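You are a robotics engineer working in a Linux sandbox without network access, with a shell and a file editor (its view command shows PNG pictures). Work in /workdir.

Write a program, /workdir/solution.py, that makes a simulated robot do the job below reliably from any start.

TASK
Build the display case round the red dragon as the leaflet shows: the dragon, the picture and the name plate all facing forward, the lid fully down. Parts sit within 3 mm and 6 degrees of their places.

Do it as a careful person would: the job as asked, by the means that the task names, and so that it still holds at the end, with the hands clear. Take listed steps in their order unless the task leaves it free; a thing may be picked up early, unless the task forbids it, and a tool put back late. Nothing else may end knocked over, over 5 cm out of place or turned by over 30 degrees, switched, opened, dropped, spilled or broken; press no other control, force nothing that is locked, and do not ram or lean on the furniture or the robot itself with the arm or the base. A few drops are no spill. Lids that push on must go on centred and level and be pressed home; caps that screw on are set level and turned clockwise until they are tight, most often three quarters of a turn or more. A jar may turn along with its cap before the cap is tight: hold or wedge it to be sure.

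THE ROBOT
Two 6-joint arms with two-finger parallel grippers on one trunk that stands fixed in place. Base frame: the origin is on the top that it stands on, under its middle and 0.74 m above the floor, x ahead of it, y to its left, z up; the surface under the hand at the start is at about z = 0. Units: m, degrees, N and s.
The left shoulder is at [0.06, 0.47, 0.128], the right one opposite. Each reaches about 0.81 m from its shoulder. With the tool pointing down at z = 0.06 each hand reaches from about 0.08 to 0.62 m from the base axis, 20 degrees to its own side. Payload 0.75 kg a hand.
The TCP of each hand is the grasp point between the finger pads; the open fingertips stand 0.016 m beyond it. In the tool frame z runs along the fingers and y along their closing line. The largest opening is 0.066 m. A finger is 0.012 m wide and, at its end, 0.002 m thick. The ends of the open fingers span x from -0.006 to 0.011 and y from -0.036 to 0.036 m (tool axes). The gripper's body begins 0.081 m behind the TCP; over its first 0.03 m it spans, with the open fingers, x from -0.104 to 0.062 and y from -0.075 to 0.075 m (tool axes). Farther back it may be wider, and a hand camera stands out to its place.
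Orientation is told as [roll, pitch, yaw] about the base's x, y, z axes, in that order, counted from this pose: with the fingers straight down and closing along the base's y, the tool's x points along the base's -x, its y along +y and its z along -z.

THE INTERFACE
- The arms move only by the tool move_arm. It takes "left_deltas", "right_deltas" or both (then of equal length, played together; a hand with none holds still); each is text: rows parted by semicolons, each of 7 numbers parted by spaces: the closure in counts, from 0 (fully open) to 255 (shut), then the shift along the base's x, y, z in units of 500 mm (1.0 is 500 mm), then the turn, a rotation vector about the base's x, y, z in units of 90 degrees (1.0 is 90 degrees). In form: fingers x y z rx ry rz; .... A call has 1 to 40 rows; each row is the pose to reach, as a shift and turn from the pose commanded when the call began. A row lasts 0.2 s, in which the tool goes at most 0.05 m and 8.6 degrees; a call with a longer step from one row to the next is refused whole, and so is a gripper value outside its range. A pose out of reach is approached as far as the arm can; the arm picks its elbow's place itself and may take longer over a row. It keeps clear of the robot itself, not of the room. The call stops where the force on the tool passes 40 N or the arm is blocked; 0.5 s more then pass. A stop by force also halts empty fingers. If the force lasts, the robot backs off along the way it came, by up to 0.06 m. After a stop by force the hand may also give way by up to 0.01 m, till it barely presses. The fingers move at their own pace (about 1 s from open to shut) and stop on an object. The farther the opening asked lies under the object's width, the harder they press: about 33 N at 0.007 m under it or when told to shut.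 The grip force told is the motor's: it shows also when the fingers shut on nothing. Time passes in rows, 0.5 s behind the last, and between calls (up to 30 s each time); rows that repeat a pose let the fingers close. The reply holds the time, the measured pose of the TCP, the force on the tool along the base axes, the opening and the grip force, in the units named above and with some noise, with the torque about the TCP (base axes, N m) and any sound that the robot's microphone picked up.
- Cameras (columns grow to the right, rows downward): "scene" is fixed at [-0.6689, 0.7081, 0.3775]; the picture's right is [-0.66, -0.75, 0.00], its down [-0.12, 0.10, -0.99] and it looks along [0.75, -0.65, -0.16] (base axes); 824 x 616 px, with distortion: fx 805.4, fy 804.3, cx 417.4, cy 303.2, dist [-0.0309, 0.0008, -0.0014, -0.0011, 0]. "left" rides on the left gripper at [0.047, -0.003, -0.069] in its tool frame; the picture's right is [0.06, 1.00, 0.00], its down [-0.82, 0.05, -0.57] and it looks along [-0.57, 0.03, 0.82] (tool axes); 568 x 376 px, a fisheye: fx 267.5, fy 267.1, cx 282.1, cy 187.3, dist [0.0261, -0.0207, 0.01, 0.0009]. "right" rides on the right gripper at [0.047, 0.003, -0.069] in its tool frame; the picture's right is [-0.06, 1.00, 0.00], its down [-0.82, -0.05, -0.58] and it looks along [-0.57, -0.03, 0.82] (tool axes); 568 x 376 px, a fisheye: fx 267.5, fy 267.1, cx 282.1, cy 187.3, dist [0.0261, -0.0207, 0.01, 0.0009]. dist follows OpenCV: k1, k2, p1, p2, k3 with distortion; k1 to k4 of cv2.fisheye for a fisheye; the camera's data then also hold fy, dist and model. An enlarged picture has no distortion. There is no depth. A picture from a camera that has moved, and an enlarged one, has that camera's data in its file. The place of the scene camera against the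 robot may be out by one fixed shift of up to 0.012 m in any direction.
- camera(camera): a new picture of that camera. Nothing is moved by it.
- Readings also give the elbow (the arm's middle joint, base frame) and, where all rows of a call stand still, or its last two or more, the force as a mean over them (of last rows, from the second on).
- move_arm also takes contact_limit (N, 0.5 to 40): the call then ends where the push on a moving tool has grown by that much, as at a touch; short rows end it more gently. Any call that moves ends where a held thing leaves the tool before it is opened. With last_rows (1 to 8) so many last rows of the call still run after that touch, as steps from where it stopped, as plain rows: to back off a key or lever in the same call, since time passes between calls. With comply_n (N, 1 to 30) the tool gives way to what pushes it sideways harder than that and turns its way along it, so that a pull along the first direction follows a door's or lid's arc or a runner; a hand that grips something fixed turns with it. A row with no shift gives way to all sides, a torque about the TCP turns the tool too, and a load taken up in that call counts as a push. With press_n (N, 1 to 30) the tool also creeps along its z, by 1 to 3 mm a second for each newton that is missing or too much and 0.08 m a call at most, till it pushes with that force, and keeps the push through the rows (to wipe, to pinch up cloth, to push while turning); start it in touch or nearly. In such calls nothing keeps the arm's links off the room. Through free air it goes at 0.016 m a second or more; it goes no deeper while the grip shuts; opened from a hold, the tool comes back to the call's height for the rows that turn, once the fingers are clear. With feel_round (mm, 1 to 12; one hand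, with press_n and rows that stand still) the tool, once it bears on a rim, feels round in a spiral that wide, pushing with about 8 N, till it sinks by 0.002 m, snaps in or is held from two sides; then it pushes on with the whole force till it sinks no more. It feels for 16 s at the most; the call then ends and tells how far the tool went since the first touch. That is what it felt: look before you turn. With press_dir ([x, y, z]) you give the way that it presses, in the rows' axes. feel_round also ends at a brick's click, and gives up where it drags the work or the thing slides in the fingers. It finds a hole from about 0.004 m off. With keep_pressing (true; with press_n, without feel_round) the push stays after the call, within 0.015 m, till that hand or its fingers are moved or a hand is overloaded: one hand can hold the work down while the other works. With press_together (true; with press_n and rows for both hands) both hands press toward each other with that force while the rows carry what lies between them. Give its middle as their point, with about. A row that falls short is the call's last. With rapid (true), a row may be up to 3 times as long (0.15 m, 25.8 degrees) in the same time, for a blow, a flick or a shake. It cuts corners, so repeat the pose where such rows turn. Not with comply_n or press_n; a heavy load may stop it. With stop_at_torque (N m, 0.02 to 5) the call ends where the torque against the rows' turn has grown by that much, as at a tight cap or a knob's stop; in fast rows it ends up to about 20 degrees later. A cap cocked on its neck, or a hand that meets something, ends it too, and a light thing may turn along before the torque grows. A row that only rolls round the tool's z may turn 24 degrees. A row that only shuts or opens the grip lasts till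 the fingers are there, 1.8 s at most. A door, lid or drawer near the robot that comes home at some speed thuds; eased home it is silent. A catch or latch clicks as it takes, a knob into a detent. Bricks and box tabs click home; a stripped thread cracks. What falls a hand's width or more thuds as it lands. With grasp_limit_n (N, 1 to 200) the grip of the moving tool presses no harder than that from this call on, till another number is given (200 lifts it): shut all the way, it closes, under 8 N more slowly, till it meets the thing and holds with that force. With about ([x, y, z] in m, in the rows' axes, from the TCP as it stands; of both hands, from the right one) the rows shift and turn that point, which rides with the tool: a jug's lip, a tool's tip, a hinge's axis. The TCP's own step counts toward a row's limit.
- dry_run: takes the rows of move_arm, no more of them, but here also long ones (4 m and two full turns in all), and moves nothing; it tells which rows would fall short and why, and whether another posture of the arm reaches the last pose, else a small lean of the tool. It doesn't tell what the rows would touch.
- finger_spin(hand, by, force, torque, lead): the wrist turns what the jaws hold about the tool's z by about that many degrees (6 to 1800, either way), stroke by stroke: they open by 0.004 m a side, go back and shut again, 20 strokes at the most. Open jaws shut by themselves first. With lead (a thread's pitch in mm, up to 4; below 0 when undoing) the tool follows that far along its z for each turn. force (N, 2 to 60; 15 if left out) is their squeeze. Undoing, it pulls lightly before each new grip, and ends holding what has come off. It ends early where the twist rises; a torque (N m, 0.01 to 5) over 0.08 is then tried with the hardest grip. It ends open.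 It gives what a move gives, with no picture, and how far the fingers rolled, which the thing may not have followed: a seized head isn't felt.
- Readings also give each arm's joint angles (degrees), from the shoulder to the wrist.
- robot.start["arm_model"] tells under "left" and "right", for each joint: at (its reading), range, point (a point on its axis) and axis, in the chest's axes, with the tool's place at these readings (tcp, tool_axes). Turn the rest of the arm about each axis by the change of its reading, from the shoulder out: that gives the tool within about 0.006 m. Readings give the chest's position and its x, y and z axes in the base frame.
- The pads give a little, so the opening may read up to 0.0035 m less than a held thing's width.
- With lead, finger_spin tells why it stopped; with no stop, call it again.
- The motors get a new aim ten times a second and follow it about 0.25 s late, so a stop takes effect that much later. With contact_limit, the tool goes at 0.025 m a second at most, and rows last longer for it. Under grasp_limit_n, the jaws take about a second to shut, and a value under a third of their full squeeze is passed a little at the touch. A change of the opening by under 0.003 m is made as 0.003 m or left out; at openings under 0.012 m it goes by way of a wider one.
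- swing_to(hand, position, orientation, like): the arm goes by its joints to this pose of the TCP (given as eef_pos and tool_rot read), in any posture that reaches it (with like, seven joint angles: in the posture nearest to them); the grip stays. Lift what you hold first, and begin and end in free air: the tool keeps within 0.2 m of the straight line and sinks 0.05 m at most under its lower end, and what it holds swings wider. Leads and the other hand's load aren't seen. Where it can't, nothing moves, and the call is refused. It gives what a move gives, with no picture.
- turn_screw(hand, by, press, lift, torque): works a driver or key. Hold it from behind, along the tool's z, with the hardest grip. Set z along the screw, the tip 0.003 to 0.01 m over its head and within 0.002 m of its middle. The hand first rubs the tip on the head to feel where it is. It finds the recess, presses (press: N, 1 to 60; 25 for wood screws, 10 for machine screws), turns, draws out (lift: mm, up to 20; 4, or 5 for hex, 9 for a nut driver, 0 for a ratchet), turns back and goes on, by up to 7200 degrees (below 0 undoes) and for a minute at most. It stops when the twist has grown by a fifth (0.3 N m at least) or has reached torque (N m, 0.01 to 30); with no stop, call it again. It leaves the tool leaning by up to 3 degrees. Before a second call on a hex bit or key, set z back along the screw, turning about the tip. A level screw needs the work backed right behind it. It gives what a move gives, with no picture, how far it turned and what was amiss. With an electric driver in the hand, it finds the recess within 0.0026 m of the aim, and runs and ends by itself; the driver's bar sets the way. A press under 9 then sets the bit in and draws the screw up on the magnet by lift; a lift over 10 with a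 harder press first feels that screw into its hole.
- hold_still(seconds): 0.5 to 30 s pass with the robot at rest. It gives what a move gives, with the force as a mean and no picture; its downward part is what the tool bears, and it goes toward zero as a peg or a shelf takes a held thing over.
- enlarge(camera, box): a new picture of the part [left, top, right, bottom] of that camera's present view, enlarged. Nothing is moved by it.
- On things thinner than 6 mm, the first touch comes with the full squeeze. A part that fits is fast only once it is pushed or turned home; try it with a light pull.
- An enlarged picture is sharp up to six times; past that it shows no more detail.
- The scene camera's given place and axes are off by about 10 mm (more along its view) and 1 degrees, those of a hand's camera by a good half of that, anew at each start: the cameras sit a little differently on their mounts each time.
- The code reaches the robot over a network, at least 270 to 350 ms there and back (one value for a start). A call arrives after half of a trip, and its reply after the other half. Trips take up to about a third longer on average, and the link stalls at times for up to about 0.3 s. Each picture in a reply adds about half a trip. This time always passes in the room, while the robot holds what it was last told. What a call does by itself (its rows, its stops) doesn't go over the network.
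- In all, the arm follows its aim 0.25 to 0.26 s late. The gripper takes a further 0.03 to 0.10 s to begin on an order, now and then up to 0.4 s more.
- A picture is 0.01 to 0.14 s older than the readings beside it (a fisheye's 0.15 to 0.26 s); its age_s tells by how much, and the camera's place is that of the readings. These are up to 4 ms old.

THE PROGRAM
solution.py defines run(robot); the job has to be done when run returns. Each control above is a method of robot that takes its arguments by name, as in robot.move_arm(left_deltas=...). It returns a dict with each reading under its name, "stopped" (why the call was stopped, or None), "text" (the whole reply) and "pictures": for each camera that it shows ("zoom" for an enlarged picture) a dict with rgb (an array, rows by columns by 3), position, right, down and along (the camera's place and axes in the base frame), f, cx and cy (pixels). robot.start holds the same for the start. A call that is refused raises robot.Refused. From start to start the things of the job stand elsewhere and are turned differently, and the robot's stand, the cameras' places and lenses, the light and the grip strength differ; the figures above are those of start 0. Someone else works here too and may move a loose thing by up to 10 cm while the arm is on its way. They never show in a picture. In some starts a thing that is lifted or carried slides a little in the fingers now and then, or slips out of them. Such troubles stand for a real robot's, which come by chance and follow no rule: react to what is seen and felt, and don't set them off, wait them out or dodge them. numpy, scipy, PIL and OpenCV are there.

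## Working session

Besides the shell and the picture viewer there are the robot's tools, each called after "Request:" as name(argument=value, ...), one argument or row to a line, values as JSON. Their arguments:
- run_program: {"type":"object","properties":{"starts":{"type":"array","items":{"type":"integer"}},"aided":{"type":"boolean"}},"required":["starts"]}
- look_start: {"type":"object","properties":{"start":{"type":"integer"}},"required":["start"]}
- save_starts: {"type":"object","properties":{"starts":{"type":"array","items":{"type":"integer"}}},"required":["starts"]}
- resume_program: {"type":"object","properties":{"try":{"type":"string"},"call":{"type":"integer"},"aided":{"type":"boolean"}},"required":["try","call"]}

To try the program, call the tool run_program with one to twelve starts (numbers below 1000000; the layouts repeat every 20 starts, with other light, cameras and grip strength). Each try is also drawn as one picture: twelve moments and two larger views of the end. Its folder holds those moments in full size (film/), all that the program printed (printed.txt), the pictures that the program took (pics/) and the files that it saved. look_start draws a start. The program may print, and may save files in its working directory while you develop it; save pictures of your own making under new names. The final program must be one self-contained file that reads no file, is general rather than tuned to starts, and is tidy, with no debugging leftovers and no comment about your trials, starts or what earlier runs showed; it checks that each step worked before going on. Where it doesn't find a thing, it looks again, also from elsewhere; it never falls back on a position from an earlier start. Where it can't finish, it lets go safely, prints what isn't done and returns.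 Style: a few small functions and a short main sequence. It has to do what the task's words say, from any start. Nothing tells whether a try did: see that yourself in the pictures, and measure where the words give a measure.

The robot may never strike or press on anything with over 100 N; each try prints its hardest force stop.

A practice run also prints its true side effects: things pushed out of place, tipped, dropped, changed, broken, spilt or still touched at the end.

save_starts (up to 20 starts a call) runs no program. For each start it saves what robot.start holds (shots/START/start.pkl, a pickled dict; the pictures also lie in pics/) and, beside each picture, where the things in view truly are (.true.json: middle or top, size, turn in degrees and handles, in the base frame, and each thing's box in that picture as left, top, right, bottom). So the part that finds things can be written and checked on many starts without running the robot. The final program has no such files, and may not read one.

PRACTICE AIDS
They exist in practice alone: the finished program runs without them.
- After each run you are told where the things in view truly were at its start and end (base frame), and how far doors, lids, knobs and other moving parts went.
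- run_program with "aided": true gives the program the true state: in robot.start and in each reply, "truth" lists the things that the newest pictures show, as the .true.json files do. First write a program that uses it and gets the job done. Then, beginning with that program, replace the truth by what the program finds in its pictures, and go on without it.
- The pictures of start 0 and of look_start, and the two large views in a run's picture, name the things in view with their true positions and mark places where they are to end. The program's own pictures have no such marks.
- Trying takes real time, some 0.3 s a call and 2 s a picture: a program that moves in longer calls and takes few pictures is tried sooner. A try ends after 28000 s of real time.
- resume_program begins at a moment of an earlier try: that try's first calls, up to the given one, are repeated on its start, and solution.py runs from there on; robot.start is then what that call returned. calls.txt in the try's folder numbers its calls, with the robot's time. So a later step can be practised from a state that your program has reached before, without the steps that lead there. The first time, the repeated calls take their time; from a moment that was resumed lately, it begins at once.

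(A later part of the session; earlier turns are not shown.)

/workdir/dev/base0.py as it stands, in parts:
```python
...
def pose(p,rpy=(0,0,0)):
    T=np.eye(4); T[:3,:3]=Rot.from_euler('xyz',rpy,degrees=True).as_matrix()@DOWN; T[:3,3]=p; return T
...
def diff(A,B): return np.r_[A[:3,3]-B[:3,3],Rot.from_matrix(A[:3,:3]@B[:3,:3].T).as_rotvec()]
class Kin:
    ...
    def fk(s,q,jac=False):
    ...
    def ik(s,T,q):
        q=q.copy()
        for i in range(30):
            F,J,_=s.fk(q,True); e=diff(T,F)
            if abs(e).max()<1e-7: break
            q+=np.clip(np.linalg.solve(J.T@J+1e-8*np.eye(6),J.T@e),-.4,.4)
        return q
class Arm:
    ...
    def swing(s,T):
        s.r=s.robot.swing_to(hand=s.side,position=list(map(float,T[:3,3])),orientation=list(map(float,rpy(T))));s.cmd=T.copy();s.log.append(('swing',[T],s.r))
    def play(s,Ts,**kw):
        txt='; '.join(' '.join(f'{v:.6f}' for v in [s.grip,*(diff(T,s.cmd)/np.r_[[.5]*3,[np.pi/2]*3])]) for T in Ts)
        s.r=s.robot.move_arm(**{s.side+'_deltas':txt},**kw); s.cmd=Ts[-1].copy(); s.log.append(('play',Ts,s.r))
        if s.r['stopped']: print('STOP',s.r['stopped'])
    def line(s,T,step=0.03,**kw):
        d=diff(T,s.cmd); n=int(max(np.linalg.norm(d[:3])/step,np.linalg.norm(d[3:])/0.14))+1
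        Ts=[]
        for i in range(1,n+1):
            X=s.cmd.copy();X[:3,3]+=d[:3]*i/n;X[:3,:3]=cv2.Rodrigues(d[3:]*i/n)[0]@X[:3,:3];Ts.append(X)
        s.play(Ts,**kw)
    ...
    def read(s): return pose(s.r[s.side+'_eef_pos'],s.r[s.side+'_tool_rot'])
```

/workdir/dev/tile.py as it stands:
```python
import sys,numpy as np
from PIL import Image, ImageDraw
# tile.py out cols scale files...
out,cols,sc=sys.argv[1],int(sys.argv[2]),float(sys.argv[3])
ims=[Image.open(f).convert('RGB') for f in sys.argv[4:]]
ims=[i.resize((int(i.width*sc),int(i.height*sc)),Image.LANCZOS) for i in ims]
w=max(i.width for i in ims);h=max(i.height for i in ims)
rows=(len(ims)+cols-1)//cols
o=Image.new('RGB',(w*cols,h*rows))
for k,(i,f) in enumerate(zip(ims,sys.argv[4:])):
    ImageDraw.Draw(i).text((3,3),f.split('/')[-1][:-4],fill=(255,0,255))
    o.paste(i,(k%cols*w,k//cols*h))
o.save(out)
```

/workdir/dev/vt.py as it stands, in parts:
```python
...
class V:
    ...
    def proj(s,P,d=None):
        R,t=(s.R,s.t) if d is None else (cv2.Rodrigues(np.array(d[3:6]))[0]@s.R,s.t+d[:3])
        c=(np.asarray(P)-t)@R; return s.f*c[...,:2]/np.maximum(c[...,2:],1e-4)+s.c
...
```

View /tmp/a.png

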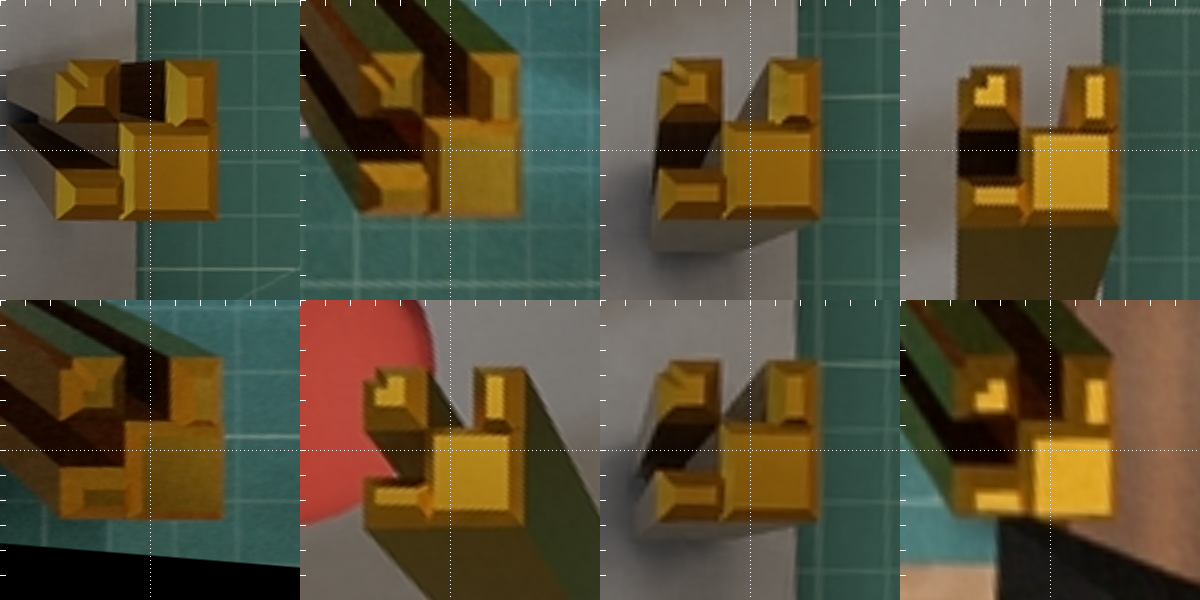

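```bash
cd /workdir && cat dev/base0.py > solution.py; cat >> solution.py <<'EOF'
def run(robot):
    a=Arm(robot,'left')
    a.swing(pose([0.3,0.2,0.25]))
    def mv(d,n=1):
        X=a.cmd.copy();X[:3,3]+=np.array(d)/1e3;a.play([X]*n)
    mv([0,-20,0]); mv([0,-10,0])
    for i in range(8): mv([0,0,0])
    for i in range(25): mv([0,-.2,0])
    for i in range(20): mv([0,-.2,0],3)
    for i in range(12): mv([0,-2,0],2)
    q=a.kin.ik(a.cmd,a.q())
    for i in range(25):
        q[4]+=np.radians(.05);a.play([a.kin.fk(q)])
    pickle.dump(dict(start=robot.start,L=a.log),open('d.pkl','wb'))
EOF
```

```text
(no output)
```

Request:
run_program(
  starts=[3],
  aided=true,
)

```text
start 3: the program ran to its end; ended at 106 s after 93 calls; force stops 0; side effects: none; picture: runs/006_start3/film.png
truly, at the start (base frame, m): dragon figurine middle [0.203, -0.027, 0.049], turned 2.0 degrees; name plate middle [0.254, -0.161, 0.02], turned -117.0 degrees; backdrop panel middle [0.429, 0.18, 0.058], turned -90.0 degrees; acrylic pane middle [0.369, 0.18, 0.058], turned -90.0 degrees; acrylic pane middle [0.309, 0.18, 0.058], turned -90.0 degrees; acrylic pane middle [0.249, 0.18, 0.058], turned -90.0 degrees; case lid middle [0.395, -0.19, 0.025], turned -90.0 degrees; case plinth middle [0.336, -0.005, 0.073], turned -90.0 degrees; work board middle [0.34, -0.005, 0.016], turned -90.0 degrees; display case leaflet middle [0.6, -0.005, 0.133], turned -90.0 degrees
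truly, at the end (base frame, m): dragon figurine middle [0.203, -0.027, 0.049], turned 2.0 degrees; name plate middle [0.254, -0.161, 0.02], turned -117.0 degrees; backdrop panel middle [0.429, 0.18, 0.058], turned -90.0 degrees; acrylic pane middle [0.369, 0.18, 0.058], turned -90.0 degrees; acrylic pane middle [0.309, 0.18, 0.058], turned -90.0 degrees; acrylic pane middle [0.249, 0.18, 0.058], turned -90.0 degrees; case lid middle [0.395, -0.19, 0.025], turned -90.0 degrees; case plinth middle [0.336, -0.005, 0.073], turned -90.0 degrees; work board middle [0.34, -0.005, 0.016], turned -90.0 degrees; display case leaflet middle [0.6, -0.005, 0.133], turned -90.0 degrees
```

```bash
cd /workdir && cat > /tmp/t.py <<'EOF'
import sys; sys.path.insert(0,'dev')
from base0 import *
try:
    import matplotlib; print('mpl ok')
except Exception as e: print(e)
np.set_printoptions(precision=1,suppress=True,linewidth=250)
d=pickle.load(open('runs/006_start3/d.pkl','rb'))
E=np.array([np.r_[(r['left_eef_pos']-Ts[-1][:3,3])*1e3,r['left_contact_force'][1],r['left_joint angles'][5]] for t,Ts,r in d['L'][2:]])
for a,b in ((0,9),(9,34),(34,54),(54,66),(66,91)):
    for row in E[a:b].T[:5 if a==66 else 4]: print(' '.join('%.1f'%x for x in row))
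    print()
EOF
python3 /tmp/t.py
```

```text
No module named 'matplotlib'
-0.6 -0.5 -0.5 -0.5 -0.5 -0.5 -0.5 -0.5 -0.5
2.3 2.2 2.2 2.2 2.2 2.2 2.2 2.2 2.2
-8.5 -8.4 -8.4 -8.4 -8.4 -8.4 -8.4 -8.4 -8.4
8.2 8.6 9.0 7.9 8.2 8.4 9.6 9.1 8.3

-0.5 -0.5 -0.1 -0.1 -0.5 -0.3 -0.3 -0.4 -0.5 -0.2 -0.2 -0.6 -0.5 -0.5 -0.5 -0.4 -0.4 -0.4 -0.5 -0.1 0.0 0.1 0.1 -0.1 -0.1
2.4 2.6 2.3 2.5 2.2 2.1 2.3 2.7 2.9 2.8 3.0 2.4 2.5 2.7 2.9 3.0 3.2 3.4 2.5 2.4 2.4 2.6 2.8 2.6 2.8
-8.4 -8.4 -7.7 -7.7 -6.9 -7.2 -7.2 -7.2 -7.2 -6.5 -6.5 -6.9 -7.2 -7.2 -7.2 -7.3 -7.3 -7.3 -7.5 -6.9 -7.2 -7.4 -7.4 -7.3 -7.3
8.9 8.1 9.0 7.9 7.8 9.3 8.8 7.6 7.4 9.0 8.5 7.7 8.6 9.0 8.4 8.6 8.1 7.6 9.3 9.1 8.4 8.1 8.3 6.5 8.2

-0.1 0.0 0.0 -0.3 -0.3 -0.1 -0.1 -0.1 -0.1 -0.1 -0.1 -0.4 -0.4 -0.1 -0.1 -0.1 -0.1 -0.1 -0.2 -0.2
3.0 1.7 1.9 1.8 2.0 2.0 2.2 2.4 2.6 2.8 3.0 3.0 3.2 2.1 2.3 2.5 2.7 2.9 2.6 2.8
-7.3 -6.9 -6.9 -6.9 -6.9 -7.3 -7.3 -7.3 -7.3 -7.3 -7.3 -7.4 -7.4 -6.7 -6.7 -6.7 -6.7 -6.7 -7.1 -7.1
6.8 9.7 5.1 5.0 4.3 9.1 9.3 9.3 8.4 8.5 8.7 8.1 9.3 8.9 8.2 8.1 8.2 9.4 7.8 8.7

0.7 0.5 1.0 0.4 -0.3 0.1 -0.3 -0.6 0.2 0.0 -0.1 0.7
2.5 2.4 2.6 2.4 2.3 2.9 2.6 2.2 2.8 2.4 2.4 3.1
-7.2 -7.8 -7.9 -7.3 -7.8 -7.6 -8.7 -8.1 -7.7 -8.0 -7.8 -7.6
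8.5 9.9 9.1 8.2 9.8 8.2 10.1 10.0 9.4 9.9 9.7 10.7

0.8 0.9 0.2 0.3 0.3 0.6 0.5 0.6 0.7 0.8 0.9 1.0 1.1 0.5 0.6 0.8 0.9 1.0 1.1 1.2 1.3 1.4 1.5 1.6 1.7
3.0 2.8 1.7 1.5 1.3 1.0 1.1 1.0 0.8 0.7 0.5 0.4 0.3 1.1 1.0 0.7 0.6 0.5 0.3 0.2 0.0 -0.2 -0.4 -0.5 -0.6
-7.6 -7.6 -7.5 -7.5 -7.5 -7.5 -7.5 -7.5 -7.5 -7.5 -7.5 -7.5 -7.5 -7.3 -7.3 -7.3 -7.3 -7.3 -7.3 -7.3 -7.3 -7.3 -7.3 -7.3 -7.3
10.8 9.3 8.6 8.5 5.8 1.9 6.3 5.1 5.1 4.4 4.6 4.7 5.1 8.3 7.9 3.0 3.1 2.4 2.0 3.2 2.3 0.1 0.7 1.1 1.1
97.2 97.2 97.2 97.2 97.2 97.1 97.2 97.2 97.2 97.2 97.2 97.2 97.2 98.1 98.1 98.1 98.1 98.1 98.1 98.1 98.1 98.1 98.1 98.1 98.1
```

```bash
cd /workdir && cat > /tmp/t.py <<'EOF'
import sys; sys.path.insert(0,'dev')
from base0 import *
d=pickle.load(open('runs/006_start3/d.pkl','rb'))
k=Kin(d['start'],'left')
Q=[];C=[];Q2=[]
for t,Ts,r in d['L'][2:]:
    q=np.radians(r['left_joint angles'])[[0,1,3,4,5,6]];Q.append(q);C.append(k.ik(Ts[-1],q));Q2.append(k.ik(pose(r['left_eef_pos'],r['left_tool_rot']),q))
Q,C,Q2=map(np.degrees,(Q,C,Q2))
im=np.full((900,1500,3),255,np.uint8)
for n,j in enumerate((0,1,2,4)):
    for A,col in ((Q,(255,0,0)),(C,(0,0,0)),(Q2,(0,0,255))):
        for a,b in ((0,54),(66,91)):
            y=(A[a:b,j]-np.mean((C if A is C else Q)[a:b,j]));P=np.c_[np.arange(a,b)*16+10,112+n*225-y*100].astype(np.int32)
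            cv2.polylines(im,[P],False,col,1,cv2.LINE_AA)
            for p in P: cv2.circle(im,tuple(map(int,p)),2,col,-1)
cv2.imwrite('/tmp/a.png',im)
EOF
python3 /tmp/t.py
```

```text
(no output)
```

View /tmp/a.png

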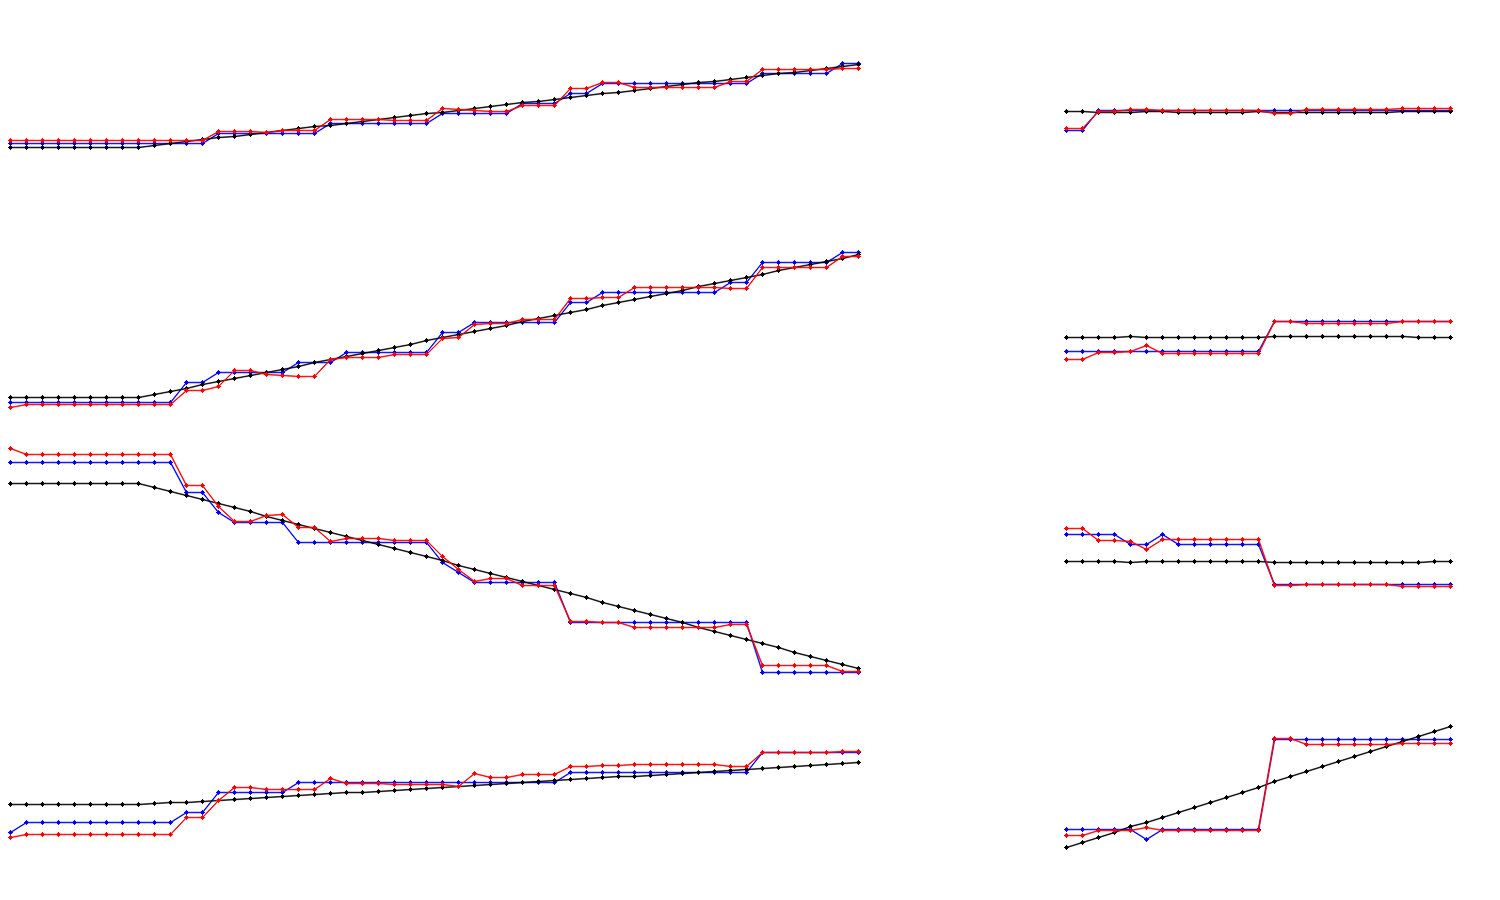

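```bash
cd /workdir && cat dev/base0.py > solution.py; cat >> solution.py <<'EOF'
np.set_printoptions(precision=1,suppress=True,linewidth=250)
def up(T,z):
    X=T.copy();X[2,3]+=z;return X
def run(robot):
    a=Arm(robot,'left')
    robot.swing_to(hand='right',position=[0.3,-0.4,0.25],orientation=[0,0,0])
    a.swing(pose([0.3,0.2,0.25]))
    out=open('o.txt','w')
    for G in (pose([0.3,0.1,0.23],[0,0,-90]),pose([0.25,0.05,0.22],[-25,0,0]),pose([0.2,0.2,0.2],[0,-15,30])):
        a.line(up(G,.01))
        qg=a.kin.ik(G,a.q());aim=qg.copy()
        dq=a.kin.ik(up(G,.01),qg)-qg
        back=np.where(dq>=-1e-5,1,-1)*np.radians([.8,1.2,1.2,.6,.6,1.2])
        print(np.degrees(qg),np.degrees(dq),file=out)
        def err(G):
            M=a.read();tip=np.array([0,0,-.09]);e=diff(M,G);return np.r_[(e[:3]+np.cross(e[3:],tip))*1e3,np.degrees(e[3:])]
        for i in range(9):
            a.play([a.kin.fk(q) for q in (aim+dq*1.5+back,aim+dq*1.5+back,aim+dq*1.2,aim+dq*.9,aim+dq*.6,aim+dq*.3,aim)])
            print(i,err(G),file=out)
            if i<6: aim+=(qg-a.kin.ik(a.read(),qg))*(1 if i<2 else .6)
        T=a.cmd.copy()
        for z in (-.003,-.006,-.009):
            a.play([up(T,z)]);print('d',err(up(G,z)),file=out)
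EOF
```

```text
(no output)
```

Request:
run_program(
  starts=[3,8],
  aided=true,
)

```text
start 3: the program ran to its end; ended at 82 s after 41 calls; force stops 0; side effects: none; picture: runs/007_start3/film.png
truly, at the start (base frame, m): dragon figurine middle [0.203, -0.027, 0.049], turned 2.0 degrees; name plate middle [0.254, -0.161, 0.02], turned -117.0 degrees; backdrop panel middle [0.429, 0.18, 0.058], turned -90.0 degrees; acrylic pane middle [0.369, 0.18, 0.058], turned -90.0 degrees; acrylic pane middle [0.309, 0.18, 0.058], turned -90.0 degrees; acrylic pane middle [0.249, 0.18, 0.058], turned -90.0 degrees; case lid middle [0.395, -0.19, 0.025], turned -90.0 degrees; case plinth middle [0.336, -0.005, 0.073], turned -90.0 degrees; work board middle [0.34, -0.005, 0.016], turned -90.0 degrees; display case leaflet middle [0.6, -0.005, 0.133], turned -90.0 degrees
truly, at the end (base frame, m): dragon figurine middle [0.203, -0.027, 0.049], turned 2.0 degrees; name plate middle [0.254, -0.161, 0.02], turned -117.0 degrees; backdrop panel middle [0.429, 0.18, 0.058], turned -90.0 degrees; acrylic pane middle [0.369, 0.18, 0.058], turned -90.0 degrees; acrylic pane middle [0.309, 0.18, 0.058], turned -90.0 degrees; acrylic pane middle [0.249, 0.18, 0.058], turned -90.0 degrees; case lid middle [0.395, -0.19, 0.025], turned -90.0 degrees; case plinth middle [0.336, -0.005, 0.073], turned -90.0 degrees; work board middle [0.34, -0.005, 0.016], turned -90.0 degrees; display case leaflet middle [0.6, -0.005, 0.133], turned -90.0 degrees

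start 8: the program ran to its end; ended at 83 s after 41 calls; force stops 0; side effects: none; picture: runs/007_start8/film.png
truly, at the start (base frame, m): dragon figurine middle [0.207, 0.026, 0.049], turned 119.0 degrees; name plate middle [0.201, -0.093, 0.02], turned 144.0 degrees; backdrop panel middle [0.429, 0.18, 0.058], turned -90.0 degrees; acrylic pane middle [0.369, 0.18, 0.058], turned -90.0 degrees; acrylic pane middle [0.309, 0.18, 0.058], turned -90.0 degrees; acrylic pane middle [0.249, 0.18, 0.058], turned -90.0 degrees; case lid middle [0.411, -0.184, 0.025], turned -77.0 degrees; case plinth middle [0.336, -0.005, 0.073], turned -90.0 degrees; work board middle [0.34, -0.005, 0.016], turned -90.0 degrees; display case leaflet middle [0.6, -0.005, 0.133], turned -90.0 degrees
truly, at the end (base frame, m): dragon figurine middle [0.207, 0.026, 0.049], turned 119.0 degrees; name plate middle [0.201, -0.093, 0.02], turned 144.0 degrees; backdrop panel middle [0.429, 0.18, 0.058], turned -90.0 degrees; acrylic pane middle [0.369, 0.18, 0.058], turned -90.0 degrees; acrylic pane middle [0.309, 0.18, 0.058], turned -90.0 degrees; acrylic pane middle [0.249, 0.18, 0.058], turned -90.0 degrees; case lid middle [0.411, -0.184, 0.025], turned -77.0 degrees; case plinth middle [0.336, -0.005, 0.073], turned -90.0 degrees; work board middle [0.34, -0.005, 0.016], turned -90.0 degrees; display case leaflet middle [0.6, -0.005, 0.133], turned -90.0 degrees
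```

```bash
cd /workdir && paste runs/007_start3/o.txt runs/007_start8/o.txt
```

```text
[ 57.   16.6  67.5  -0.   96.  -33. ] [ 0.   0.3 -2.3 -0.   2.1 -0. ]	[ 57.1  16.6  67.4  -0.   96.  -33. ] [ 0.   0.3 -2.3 -0.   2.1 -0. ]
0 [ -2.1   0.  -13.5   1.6   1.1  -0.5]	0 [ -2.4  -0.5 -13.4   1.4   1.1  -0.5]
1 [-0.5  0.3 -0.4  0.1  0.   0.1]	1 [-0.2 -1.6  1.   0.1  0.   0.1]
2 [ 0.9 -0.5  0.4 -0.1 -0.2  0. ]	2 [-0.4  1.1 -0.2 -0.3  0.1 -0.3]
3 [ 0.5 -1.4 -0.2 -0.1  0.  -0.1]	3 [-0.3  1.1  0.   0.1  0.   0.1]
4 [-0.4 -0.3 -0.3 -0.1 -0.  -0. ]	4 [ 0.3  0.5 -0.5  0.2  0.  -0. ]
5 [ 0.2 -0.2  0.   0.   0.   0.1]	5 [-0.3  0.3  0.4  0.1 -0.1 -0.3]
6 [-0.3  0.1 -0.4  0.  -0.1 -0. ]	6 [-0.6 -0.7 -1.7  0.1  0.   0.3]
7 [ 0.1  1.1  0.1  0.2  0.1 -0.1]	7 [ 0.3 -0.9 -1.2  0.1 -0.1 -0. ]
8 [-0.3  0.6  0.2 -0.  -0.1 -0.1]	8 [ 0.1 -0.2 -0.8 -0.1 -0.1  0.3]
d [-0.   0.5  0.4  0.  -0.1 -0. ]	d [ 0.4 -0.6 -0.1 -0.1 -0.1  0.3]
d [-0.3  1.1 -0.1  0.  -0.1 -0. ]	d [ 0.4 -0.2 -0.1 -0.1 -0.1  0.3]
d [-0.5  0.9  0.   0.  -0.1 -0. ]	d [ 0.6 -0.6  0.6 -0.2 -0.1  0.3]
[60.5  5.1 88.8 13.4 64.6 57. ] [-0.  -0.1 -1.8 -0.2  1.8  0.5]	[60.5  5.2 88.7 13.4 64.6 57. ] [-0.  -0.1 -1.8 -0.2  1.8  0.5]
0 [-1.7  0.3 -5.4  0.7  0.1 -0.2]	0 [-2.6  0.9 -4.5  0.8  0.3 -0.2]
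1 [-0.1  1.1  2.2  0.1  0.3  0.1]	1 [ 0.4 -1.   0.9 -0.1 -0.3 -0.1]
2 [-0.1 -0.4 -0.7  0.  -0.3 -0. ]	2 [ 0.1  1.5 -1.2  0.1  0.2  0.2]
3 [-0.9 -0.5 -0.7 -0.2  0.3  0. ]	3 [ 0.4 -0.2  0.9 -0.2  0.1  0.2]
4 [-0.2 -0.1  0.3 -0.2  0.   0. ]	4 [-0.1 -0.3 -0.5 -0.1  0.2  0.1]
5 [ 0.6  0.1  0.8  0.3 -0.3 -0.1]	5 [ 1.   0.9  1.   0.2 -0.2  0.2]
6 [ 0.9  0.9 -0.1 -0.1 -0.   0.1]	6 [-2.3 -0.3 -1.1 -0.1  0.3 -0.4]
7 [-0.3  0.8 -0.4  0.   0.2  0. ]	7 [-1.5 -1.7 -0.1 -0.3  0.2 -0.4]
8 [-0.4 -0.1 -0.3 -0.1  0.2 -0.1]	8 [-1.9 -0.3 -2.2 -0.2  0.2 -0.4]
d [-0.5 -0.1 -0.7 -0.1  0.2  0. ]	d [-1.4 -0.9 -0.7 -0.3  0.1 -0.3]
d [-0.6  0.2 -0.9 -0.1  0.2 -0.1]	d [-1.4 -1.1 -0.4 -0.4  0.1 -0.3]
d [-0.4 -0.1 -0.1 -0.1  0.2 -0.1]	d [-1.4 -0.7 -2.1 -0.3  0.1 -0.2]
[ 72.2  -8.7 106.5 -14.7  85.6 103.7] [ 0.  -0.2 -1.7  0.   1.9 -0.5]	[ 72.2  -8.7 106.5 -14.7  85.6 103.7] [ 0.  -0.2 -1.7  0.   1.9 -0.5]
0 [-2.7  0.2 -2.8  0.5  0.5 -0.5]	0 [-3.1 -0.4 -1.5  0.1  0.3 -0.3]
1 [ 0.5 -0.4  0.3 -0.  -0.1  0.1]	1 [ 0.8  0.3  0.2  0.1  0.2 -0.2]
2 [ 0.3 -0.4  1.9 -0.1  0.2  0.4]	2 [-1.6 -0.6 -1.5  0.1  0.2 -0.1]
3 [-0.6  0.2 -0.7 -0.1 -0.2 -0.5]	3 [ 0.6  0.   0.9 -0.1 -0.2  0.1]
4 [-0.2  0.3  0.4  0.2  0.1  0.1]	4 [-1.1 -0.3  0.5 -0.1  0.2  0.2]
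5 [ 0.5  0.4  0.4 -0.1 -0.   0.2]	5 [ 0.7  0.4  0.6  0.  -0.   0.1]
6 [-0.5 -1.4 -0.6 -0.3 -0.1 -0.1]	6 [ 0.6  0.2 -0.7  0.1 -0.2 -0.1]
7 [-1.   0.3 -0.5  0.   0.1 -0.1]	7 [ 1.1  0.3  0.   0.  -0.2 -0. ]
8 [-1.5  0.1 -0.1 -0.1  0.2  0. ]	8 [ 0.9  0.4 -0.9  0.  -0.2  0.3]
d [-1.  -0.4  0.4 -0.3  0.1 -0.1]	d [ 1.1  0.3  0.   0.  -0.2  0.3]
d [-1.3 -0.3 -0.6 -0.2  0.1 -0. ]	d [ 1.1  0.5  0.4 -0.1 -0.3  0.2]
d [-1.2 -0.4 -0.2 -0.2  0.1 -0. ]	d [ 1.1  1.3  0.3  0.  -0.2  0.3]
```

```bash
cd /workdir
cat > /tmp/t.py <<'EOF'
import sys,time; sys.path.insert(0,'dev')
from vt import *
from base0 import *
d=pickle.load(open('runs/005_start19/d.pkl','rb'));vs=pickle.load(open('/tmp/vs19.pkl','rb'))
def X(x):
    T=np.eye(4);T[:3,3]=x[:3];T[:3,:3]=cv2.Rodrigues(np.array(x[3:6]))[0];return T
def M(R,t):
    T=np.eye(4);T[:3,3]=t;T[:3,:3]=R;return T
for side,VS in (('left',vs[:10]),('right',vs[10:])):
    k=Kin(d['start'],side);v=V(d['start']['pictures'][side]);E0=np.linalg.inv(k.T0)@M(v.R,v.t)
    Q=[k.ik(M(v.R0,v.t0+d['B'])@np.linalg.inv(E0),k.q0) for v in VS];C=[M(v.R,v.t+d['B']) for v in VS]
    def res(x,pr=False):
        out=[]
        for q,c in zip(Q,C):
            T,J,P=k.fk(q,True);tau=-(J[2]+np.cross(J[3:].T,-.12*T[:3,2])[:,2])
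            e=diff(X(x[18:24])@k.fk(q+x[:6]+tau*x[12:18])@X(x[6:12])@E0,c)*np.r_[[1e3]*3,[57.3*4]*3];out.append(e)
        if pr: print((np.array(out)/[1,1,1,4,4,4]).round(2).T)
        return np.r_[np.ravel(out),x[:6]*10,x[6:9]*100,x[9:12]*50,x[12:18]*10,x[18:21]*10,x[21:]*20]
    x=opt.least_squares(res,np.zeros(24)).x;res(x,True);print(np.degrees(x[:6]).round(2),(x[6:9]*1e3).round(1),np.degrees(x[9:12]).round(2),np.degrees(x[12:18]).round(2),x[18:21]*1e3,np.degrees(x[21:]))
EOF
python3 /tmp/t.py
cat dev/base0.py > solution.py; cat >> solution.py <<'EOF'
def run(robot):
    pics=[];T={t['name']:t for t in robot.start['truth']}
    B=np.array(T['work board']['centre']);B[2]=0
    L,R=Arm(robot,'left'),Arm(robot,'right')
    p=robot.start['pictures']['scene']
    def zoom(P,h):
        d=np.array(P)-p['position']; z=d@p['along']; c=np.array([p['cx']+p['f']*(d@p['right'])/z, p['cy']+p['f']*(d@p['down'])/z]); h*=p['f']/z
        r=robot.enlarge(camera='scene',box=[int(max(0,c[0]-h*1.33)),int(max(0,c[1]-h)),int(min(824,c[0]+h*1.33)),int(min(616,c[1]+h))]); r['side']='scene'; r['read']=L.read(); pics.append(r)
    def shot(a,box=(142,0,426,188)):
        r=robot.enlarge(camera=a.side,box=list(box)); r['side']=a.side; r['box']=box; r['gap']=a.r[a.side+'_finger_gap']; pics.append(r)
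    R.swing(pose([0.3,-0.5,0.27]))
    for yaw,g in ((-36,0),(54,0),(54,255)):
        L.swing(pose([0.15,0.12,0.28],[0,0,yaw]));L.grip=g;L.play([L.cmd]);zoom([.15,.12,.39],.15)
    L.swing(pose([0.3,0.5,0.27]))
    zoom([0,0,.2],.25)
    D=np.array(T['dragon figurine']['centre'])
    R.swing(pose(D+[0,0,.17]))
    for box in [(0,0,568,376),(71,0,497,282),(213,0,355,94),(213,0,355,142),(237,0,331,62),(100,50,242,144),(71,94,497,376),(200,100,230,120)]: shot(R,box)
    for yaw,off,pi in ((0,[.047,0,.09],0),(90,[0,-.04,.07],-15),(45,[-.03,-.03,.07],-10),(150,[.02,-.03,.08],0),(-60,[-.01,.0,.09],0)):
        R.line(pose(D+[0,0,.15],[0,pi,yaw]));R.line(pose(D+off,[0,pi,yaw]));shot(R);R.line(pose(D+[0,0,.15],[0,pi,yaw]))
    for g in (60,120,180,255):
        R.grip=g;R.play([R.cmd]);shot(R,(71,0,497,282))
    pickle.dump(dict(start=robot.start,pics=pics,B=B),open('d.pkl','wb'))
EOF
```

```text
[[-0.17 -0.34  0.2   0.08  0.29 -0.39  0.06  0.26  0.13 -0.11]
 [ 0.09 -0.35  0.18 -0.08  0.15 -0.06 -0.3   0.26 -0.07  0.17]
 [ 0.07 -0.08  0.08 -0.32  0.06  0.19  0.06  0.22 -0.13 -0.16]
 [ 0.03 -0.03 -0.05 -0.04 -0.02  0.03  0.02 -0.05  0.07  0.01]
 [-0.   -0.07  0.06 -0.01  0.    0.02  0.02 -0.04  0.03  0.03]
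 [-0.02 -0.04  0.01 -0.03 -0.04 -0.01 -0.01  0.15 -0.02  0.  ]]
[-0.08  0.48  0.27 -0.1   0.33 -0.02] [5.3 1.8 0.4] [-0.45 -0.13  0.  ] [ 0.   -0.44 -0.29 -0.14 -0.8   0.  ] [2.1099 0.0178 0.0907] [-0.077  -0.1605  0.0049]
[[ 0.33 -0.06 -0.34  0.12 -0.15 -0.03  0.24 -0.06  0.33 -0.38]
 [-0.03 -0.18 -0.33  0.41 -0.2   0.36 -0.13 -0.16  0.57 -0.3 ]
 [-0.02  0.4   0.07 -0.08  0.13 -0.39  0.1   0.08 -0.61  0.33]
 [-0.01  0.02  0.04  0.02 -0.05  0.02  0.02 -0.01 -0.16  0.06]
 [-0.   -0.01  0.03  0.03 -0.1   0.02 -0.02  0.01  0.08 -0.05]
 [ 0.03  0.05 -0.05  0.02  0.07  0.01  0.1   0.03 -0.31  0.02]]
[ 0.89 -0.64 -0.37 -3.42 -2.17 -1.52] [-5.4  3.1  1.5] [ 0.71  0.13 -0.06] [ 0.    0.64  0.67  1.27 -0.53 -0.  ] [-11.2747   2.9078   0.354 ] [0.0079 0.4565 0.1489]
```

Request:
run_program(
  starts=[0],
  aided=true,
)

```text
start 0: the program ran to its end; ended at 64 s after 49 calls; force stops 0; side effects: none; picture: runs/008_start0/film.png
truly, at the start (base frame, m): dragon figurine middle [0.143, -0.123, 0.049], turned -80.0 degrees; name plate middle [0.194, -0.317, 0.016], turned -109.0 degrees; backdrop panel middle [0.329, 0.18, 0.058], turned -90.0 degrees; acrylic pane middle [0.269, 0.18, 0.058], turned -90.0 degrees; acrylic pane middle [0.209, 0.18, 0.058], turned -90.0 degrees; acrylic pane middle [0.149, 0.18, 0.058], turned -90.0 degrees; case lid middle [0.295, -0.19, 0.025], turned -90.0 degrees; case plinth middle [0.236, -0.005, 0.073], turned -90.0 degrees; display case leaflet middle [0.5, -0.005, 0.133], turned -90.0 degrees; work board middle [0.24, -0.005, 0.016], turned -90.0 degrees
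truly, at the end (base frame, m): dragon figurine middle [0.153, -0.188, 0.049], turned -83.0 degrees; name plate middle [0.194, -0.317, 0.016], turned -109.0 degrees; backdrop panel middle [0.329, 0.18, 0.058], turned -90.0 degrees; acrylic pane middle [0.269, 0.18, 0.058], turned -90.0 degrees; acrylic pane middle [0.209, 0.18, 0.058], turned -90.0 degrees; acrylic pane middle [0.149, 0.18, 0.058], turned -90.0 degrees; case lid middle [0.295, -0.19, 0.025], turned -90.0 degrees; case plinth middle [0.236, -0.005, 0.073], turned -90.0 degrees; work board middle [0.24, -0.005, 0.016], turned -90.0 degrees; display case leaflet middle [0.5, -0.005, 0.133], turned -90.0 degrees
```

```bash
cd /workdir && cat > /tmp/t.py <<'EOF'
import sys,time; sys.path.insert(0,'dev')
from vt import *
d=pickle.load(open('runs/008_start0/d.pkl','rb'))
for r in d['pics'][4:12]+d['pics'][-4:]:
    z=r['pictures']['zoom'];print(r['box'],z['rgb'].shape,z['f'],z['cx'],z['cy'],r['gap'])
def plane(v,o,a,b,ra,rb,res,tick):
    A,Bb=np.meshgrid(np.arange(*ra,res),np.arange(*rb,res))
    uv=v.proj(o+A[...,None]*a+Bb[...,None]*b).astype(np.float32);im=cv2.remap(v.rgb,uv[...,0],uv[...,1],1)
    im=(255*(im/255.)**.6).astype(np.uint8)
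    m=((abs(A/tick-np.round(A/tick))<res/tick*.99)&(abs(Bb/tick-np.round(Bb/tick))<res/tick*.99))|(abs(A)<res/2)|(abs(Bb)<res/2);im[m]=(0,255,0);return im
ims=[]
for r,ax in zip(d['pics'][:2],(1,0)):
    T=r['read'];ims.append(plane(V(r['pictures']['zoom']),T[:3,3],T[:3,ax],T[:3,2],(-.14,.14),(-.26,.0399),.0005,.02))
ims.append(plane(V(d['pics'][3]['pictures']['zoom']),np.zeros(3),np.array([1,0,0]),np.array([0,0,-1]),(-.3,.2),(-.5,.0599),.001,.05))
Image.fromarray(np.hstack(ims)).save('/tmp/a.png')
EOF
python3 /tmp/t.py;  Z=($(ls runs/008_start0/pics/*zoom.png)); python3 dev/tile.py /tmp/b.png 3 1 ${Z[@]:12:5} ${Z[10]}
```

```text
(0, 0, 568, 376) (568, 568, 3) 132.4 283.8 283.8 0.0659
(71, 0, 497, 282) (568, 568, 3) 221.0 279.5 357.1 0.0659
(213, 0, 355, 94) (568, 568, 3) 874.4 275.6 818.5 0.0659
(213, 0, 355, 142) (568, 568, 3) 824.6 276.1 708.7 0.0659
(237, 0, 331, 62) (568, 568, 3) 1342.3 272.3 1189.4 0.0659
(100, 50, 242, 144) (568, 568, 3) 764.1 684.1 605.1 0.0659
(71, 94, 497, 376) (568, 568, 3) 220.0 279.4 208.5 0.0659
(200, 100, 230, 120) (568, 568, 3) 2118.9 843.7 928.9 0.0659
(71, 0, 497, 282) (568, 568, 3) 221.0 279.5 357.1 0.0499
(71, 0, 497, 282) (568, 568, 3) 221.0 279.5 357.1 0.035
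(71, 0, 497, 282) (568, 568, 3) 221.0 279.5 357.1 0.019
(71, 0, 497, 282) (568, 568, 3) 221.0 279.5 357.1 0.0Traceback (most recent call last):
  File "/tmp/t.py", line 15, in <module>
    Image.fromarray(np.hstack(ims)).save('/tmp/a.png')
                    ~~~~~~~~~^^^^^
    return _nx.concatenate(arrs, 1, dtype=dtype, casting=casting)
           ~~~~~~~~~~~~~~~^^^^^^^^^^^^^^^^^^^^^^^^^^^^^^^^^^^^^^^
ValueError: all the input array dimensions except for the concatenation axis must match exactly, but along dimension 0, the array at index 0 has size 600 and the array at index 2 has size 560
```

View /tmp/a.png

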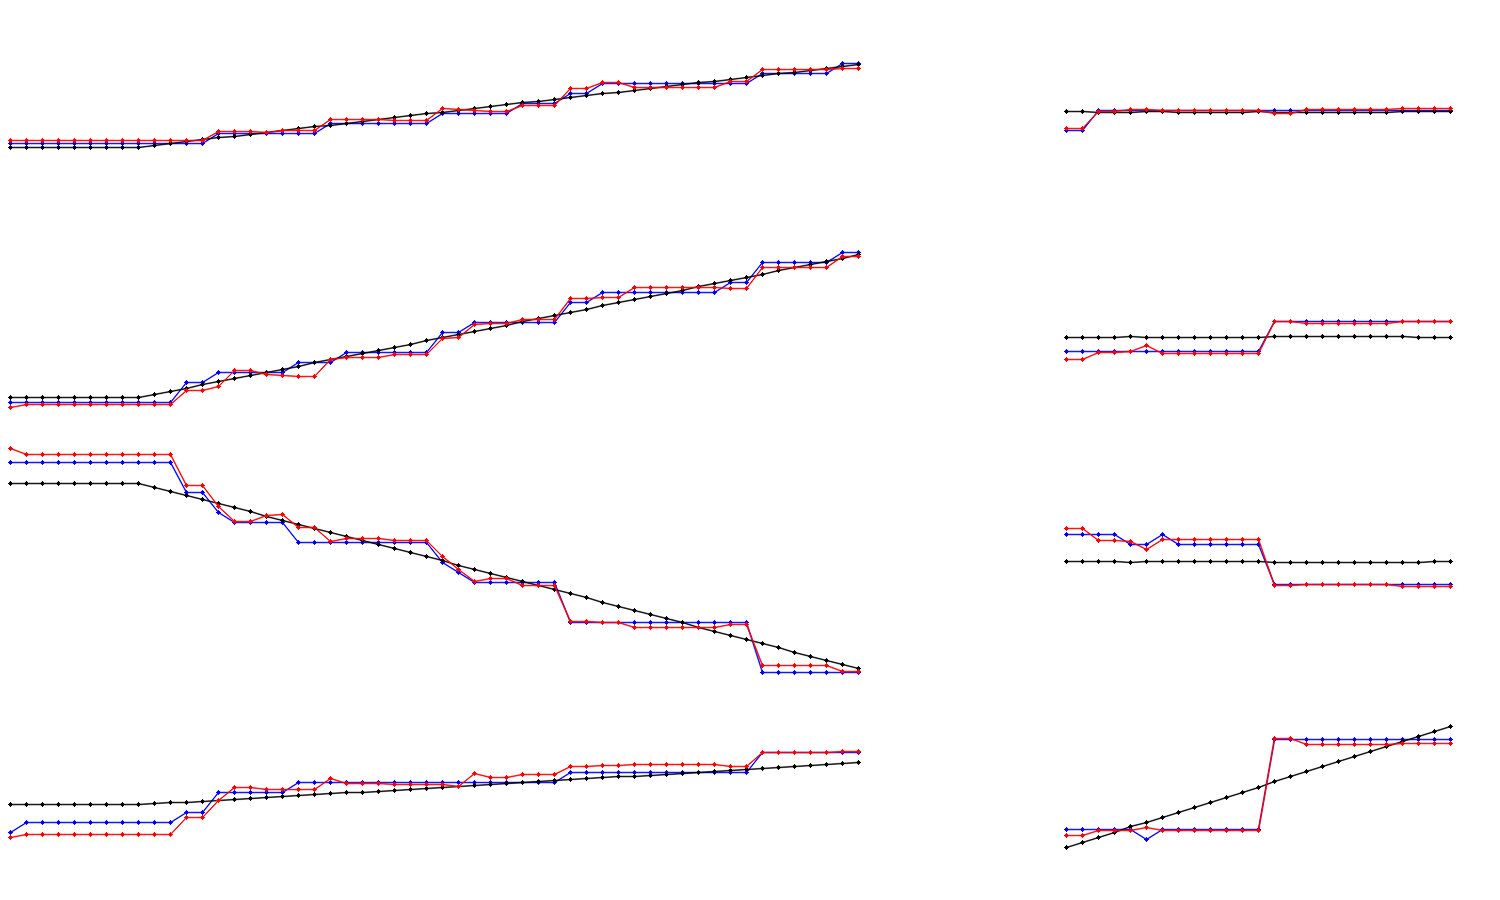

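View /tmp/b.png

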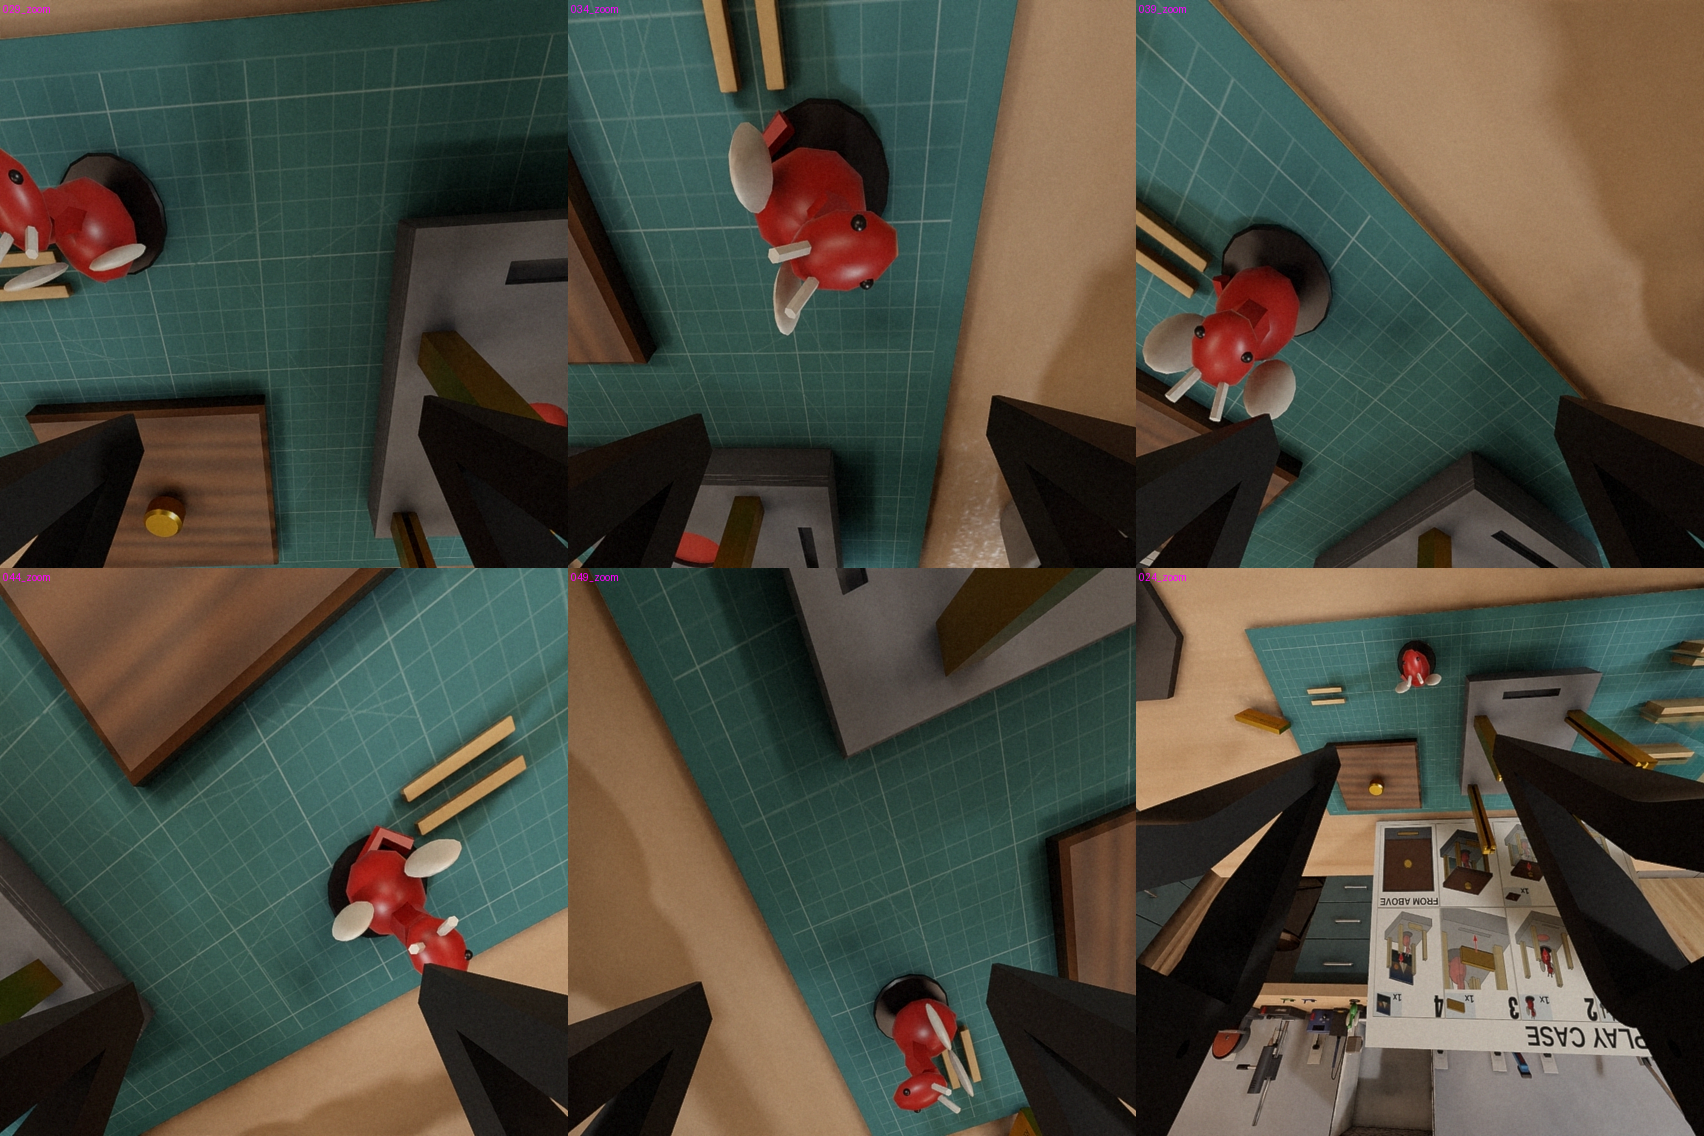

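```bash
cd /workdir && rm /tmp/a.png; sed -i 's/(-.5,.0599)/(-.54,.0599)/' /tmp/t.py; python3 /tmp/t.py >/dev/null
```

```text
(no output)
```

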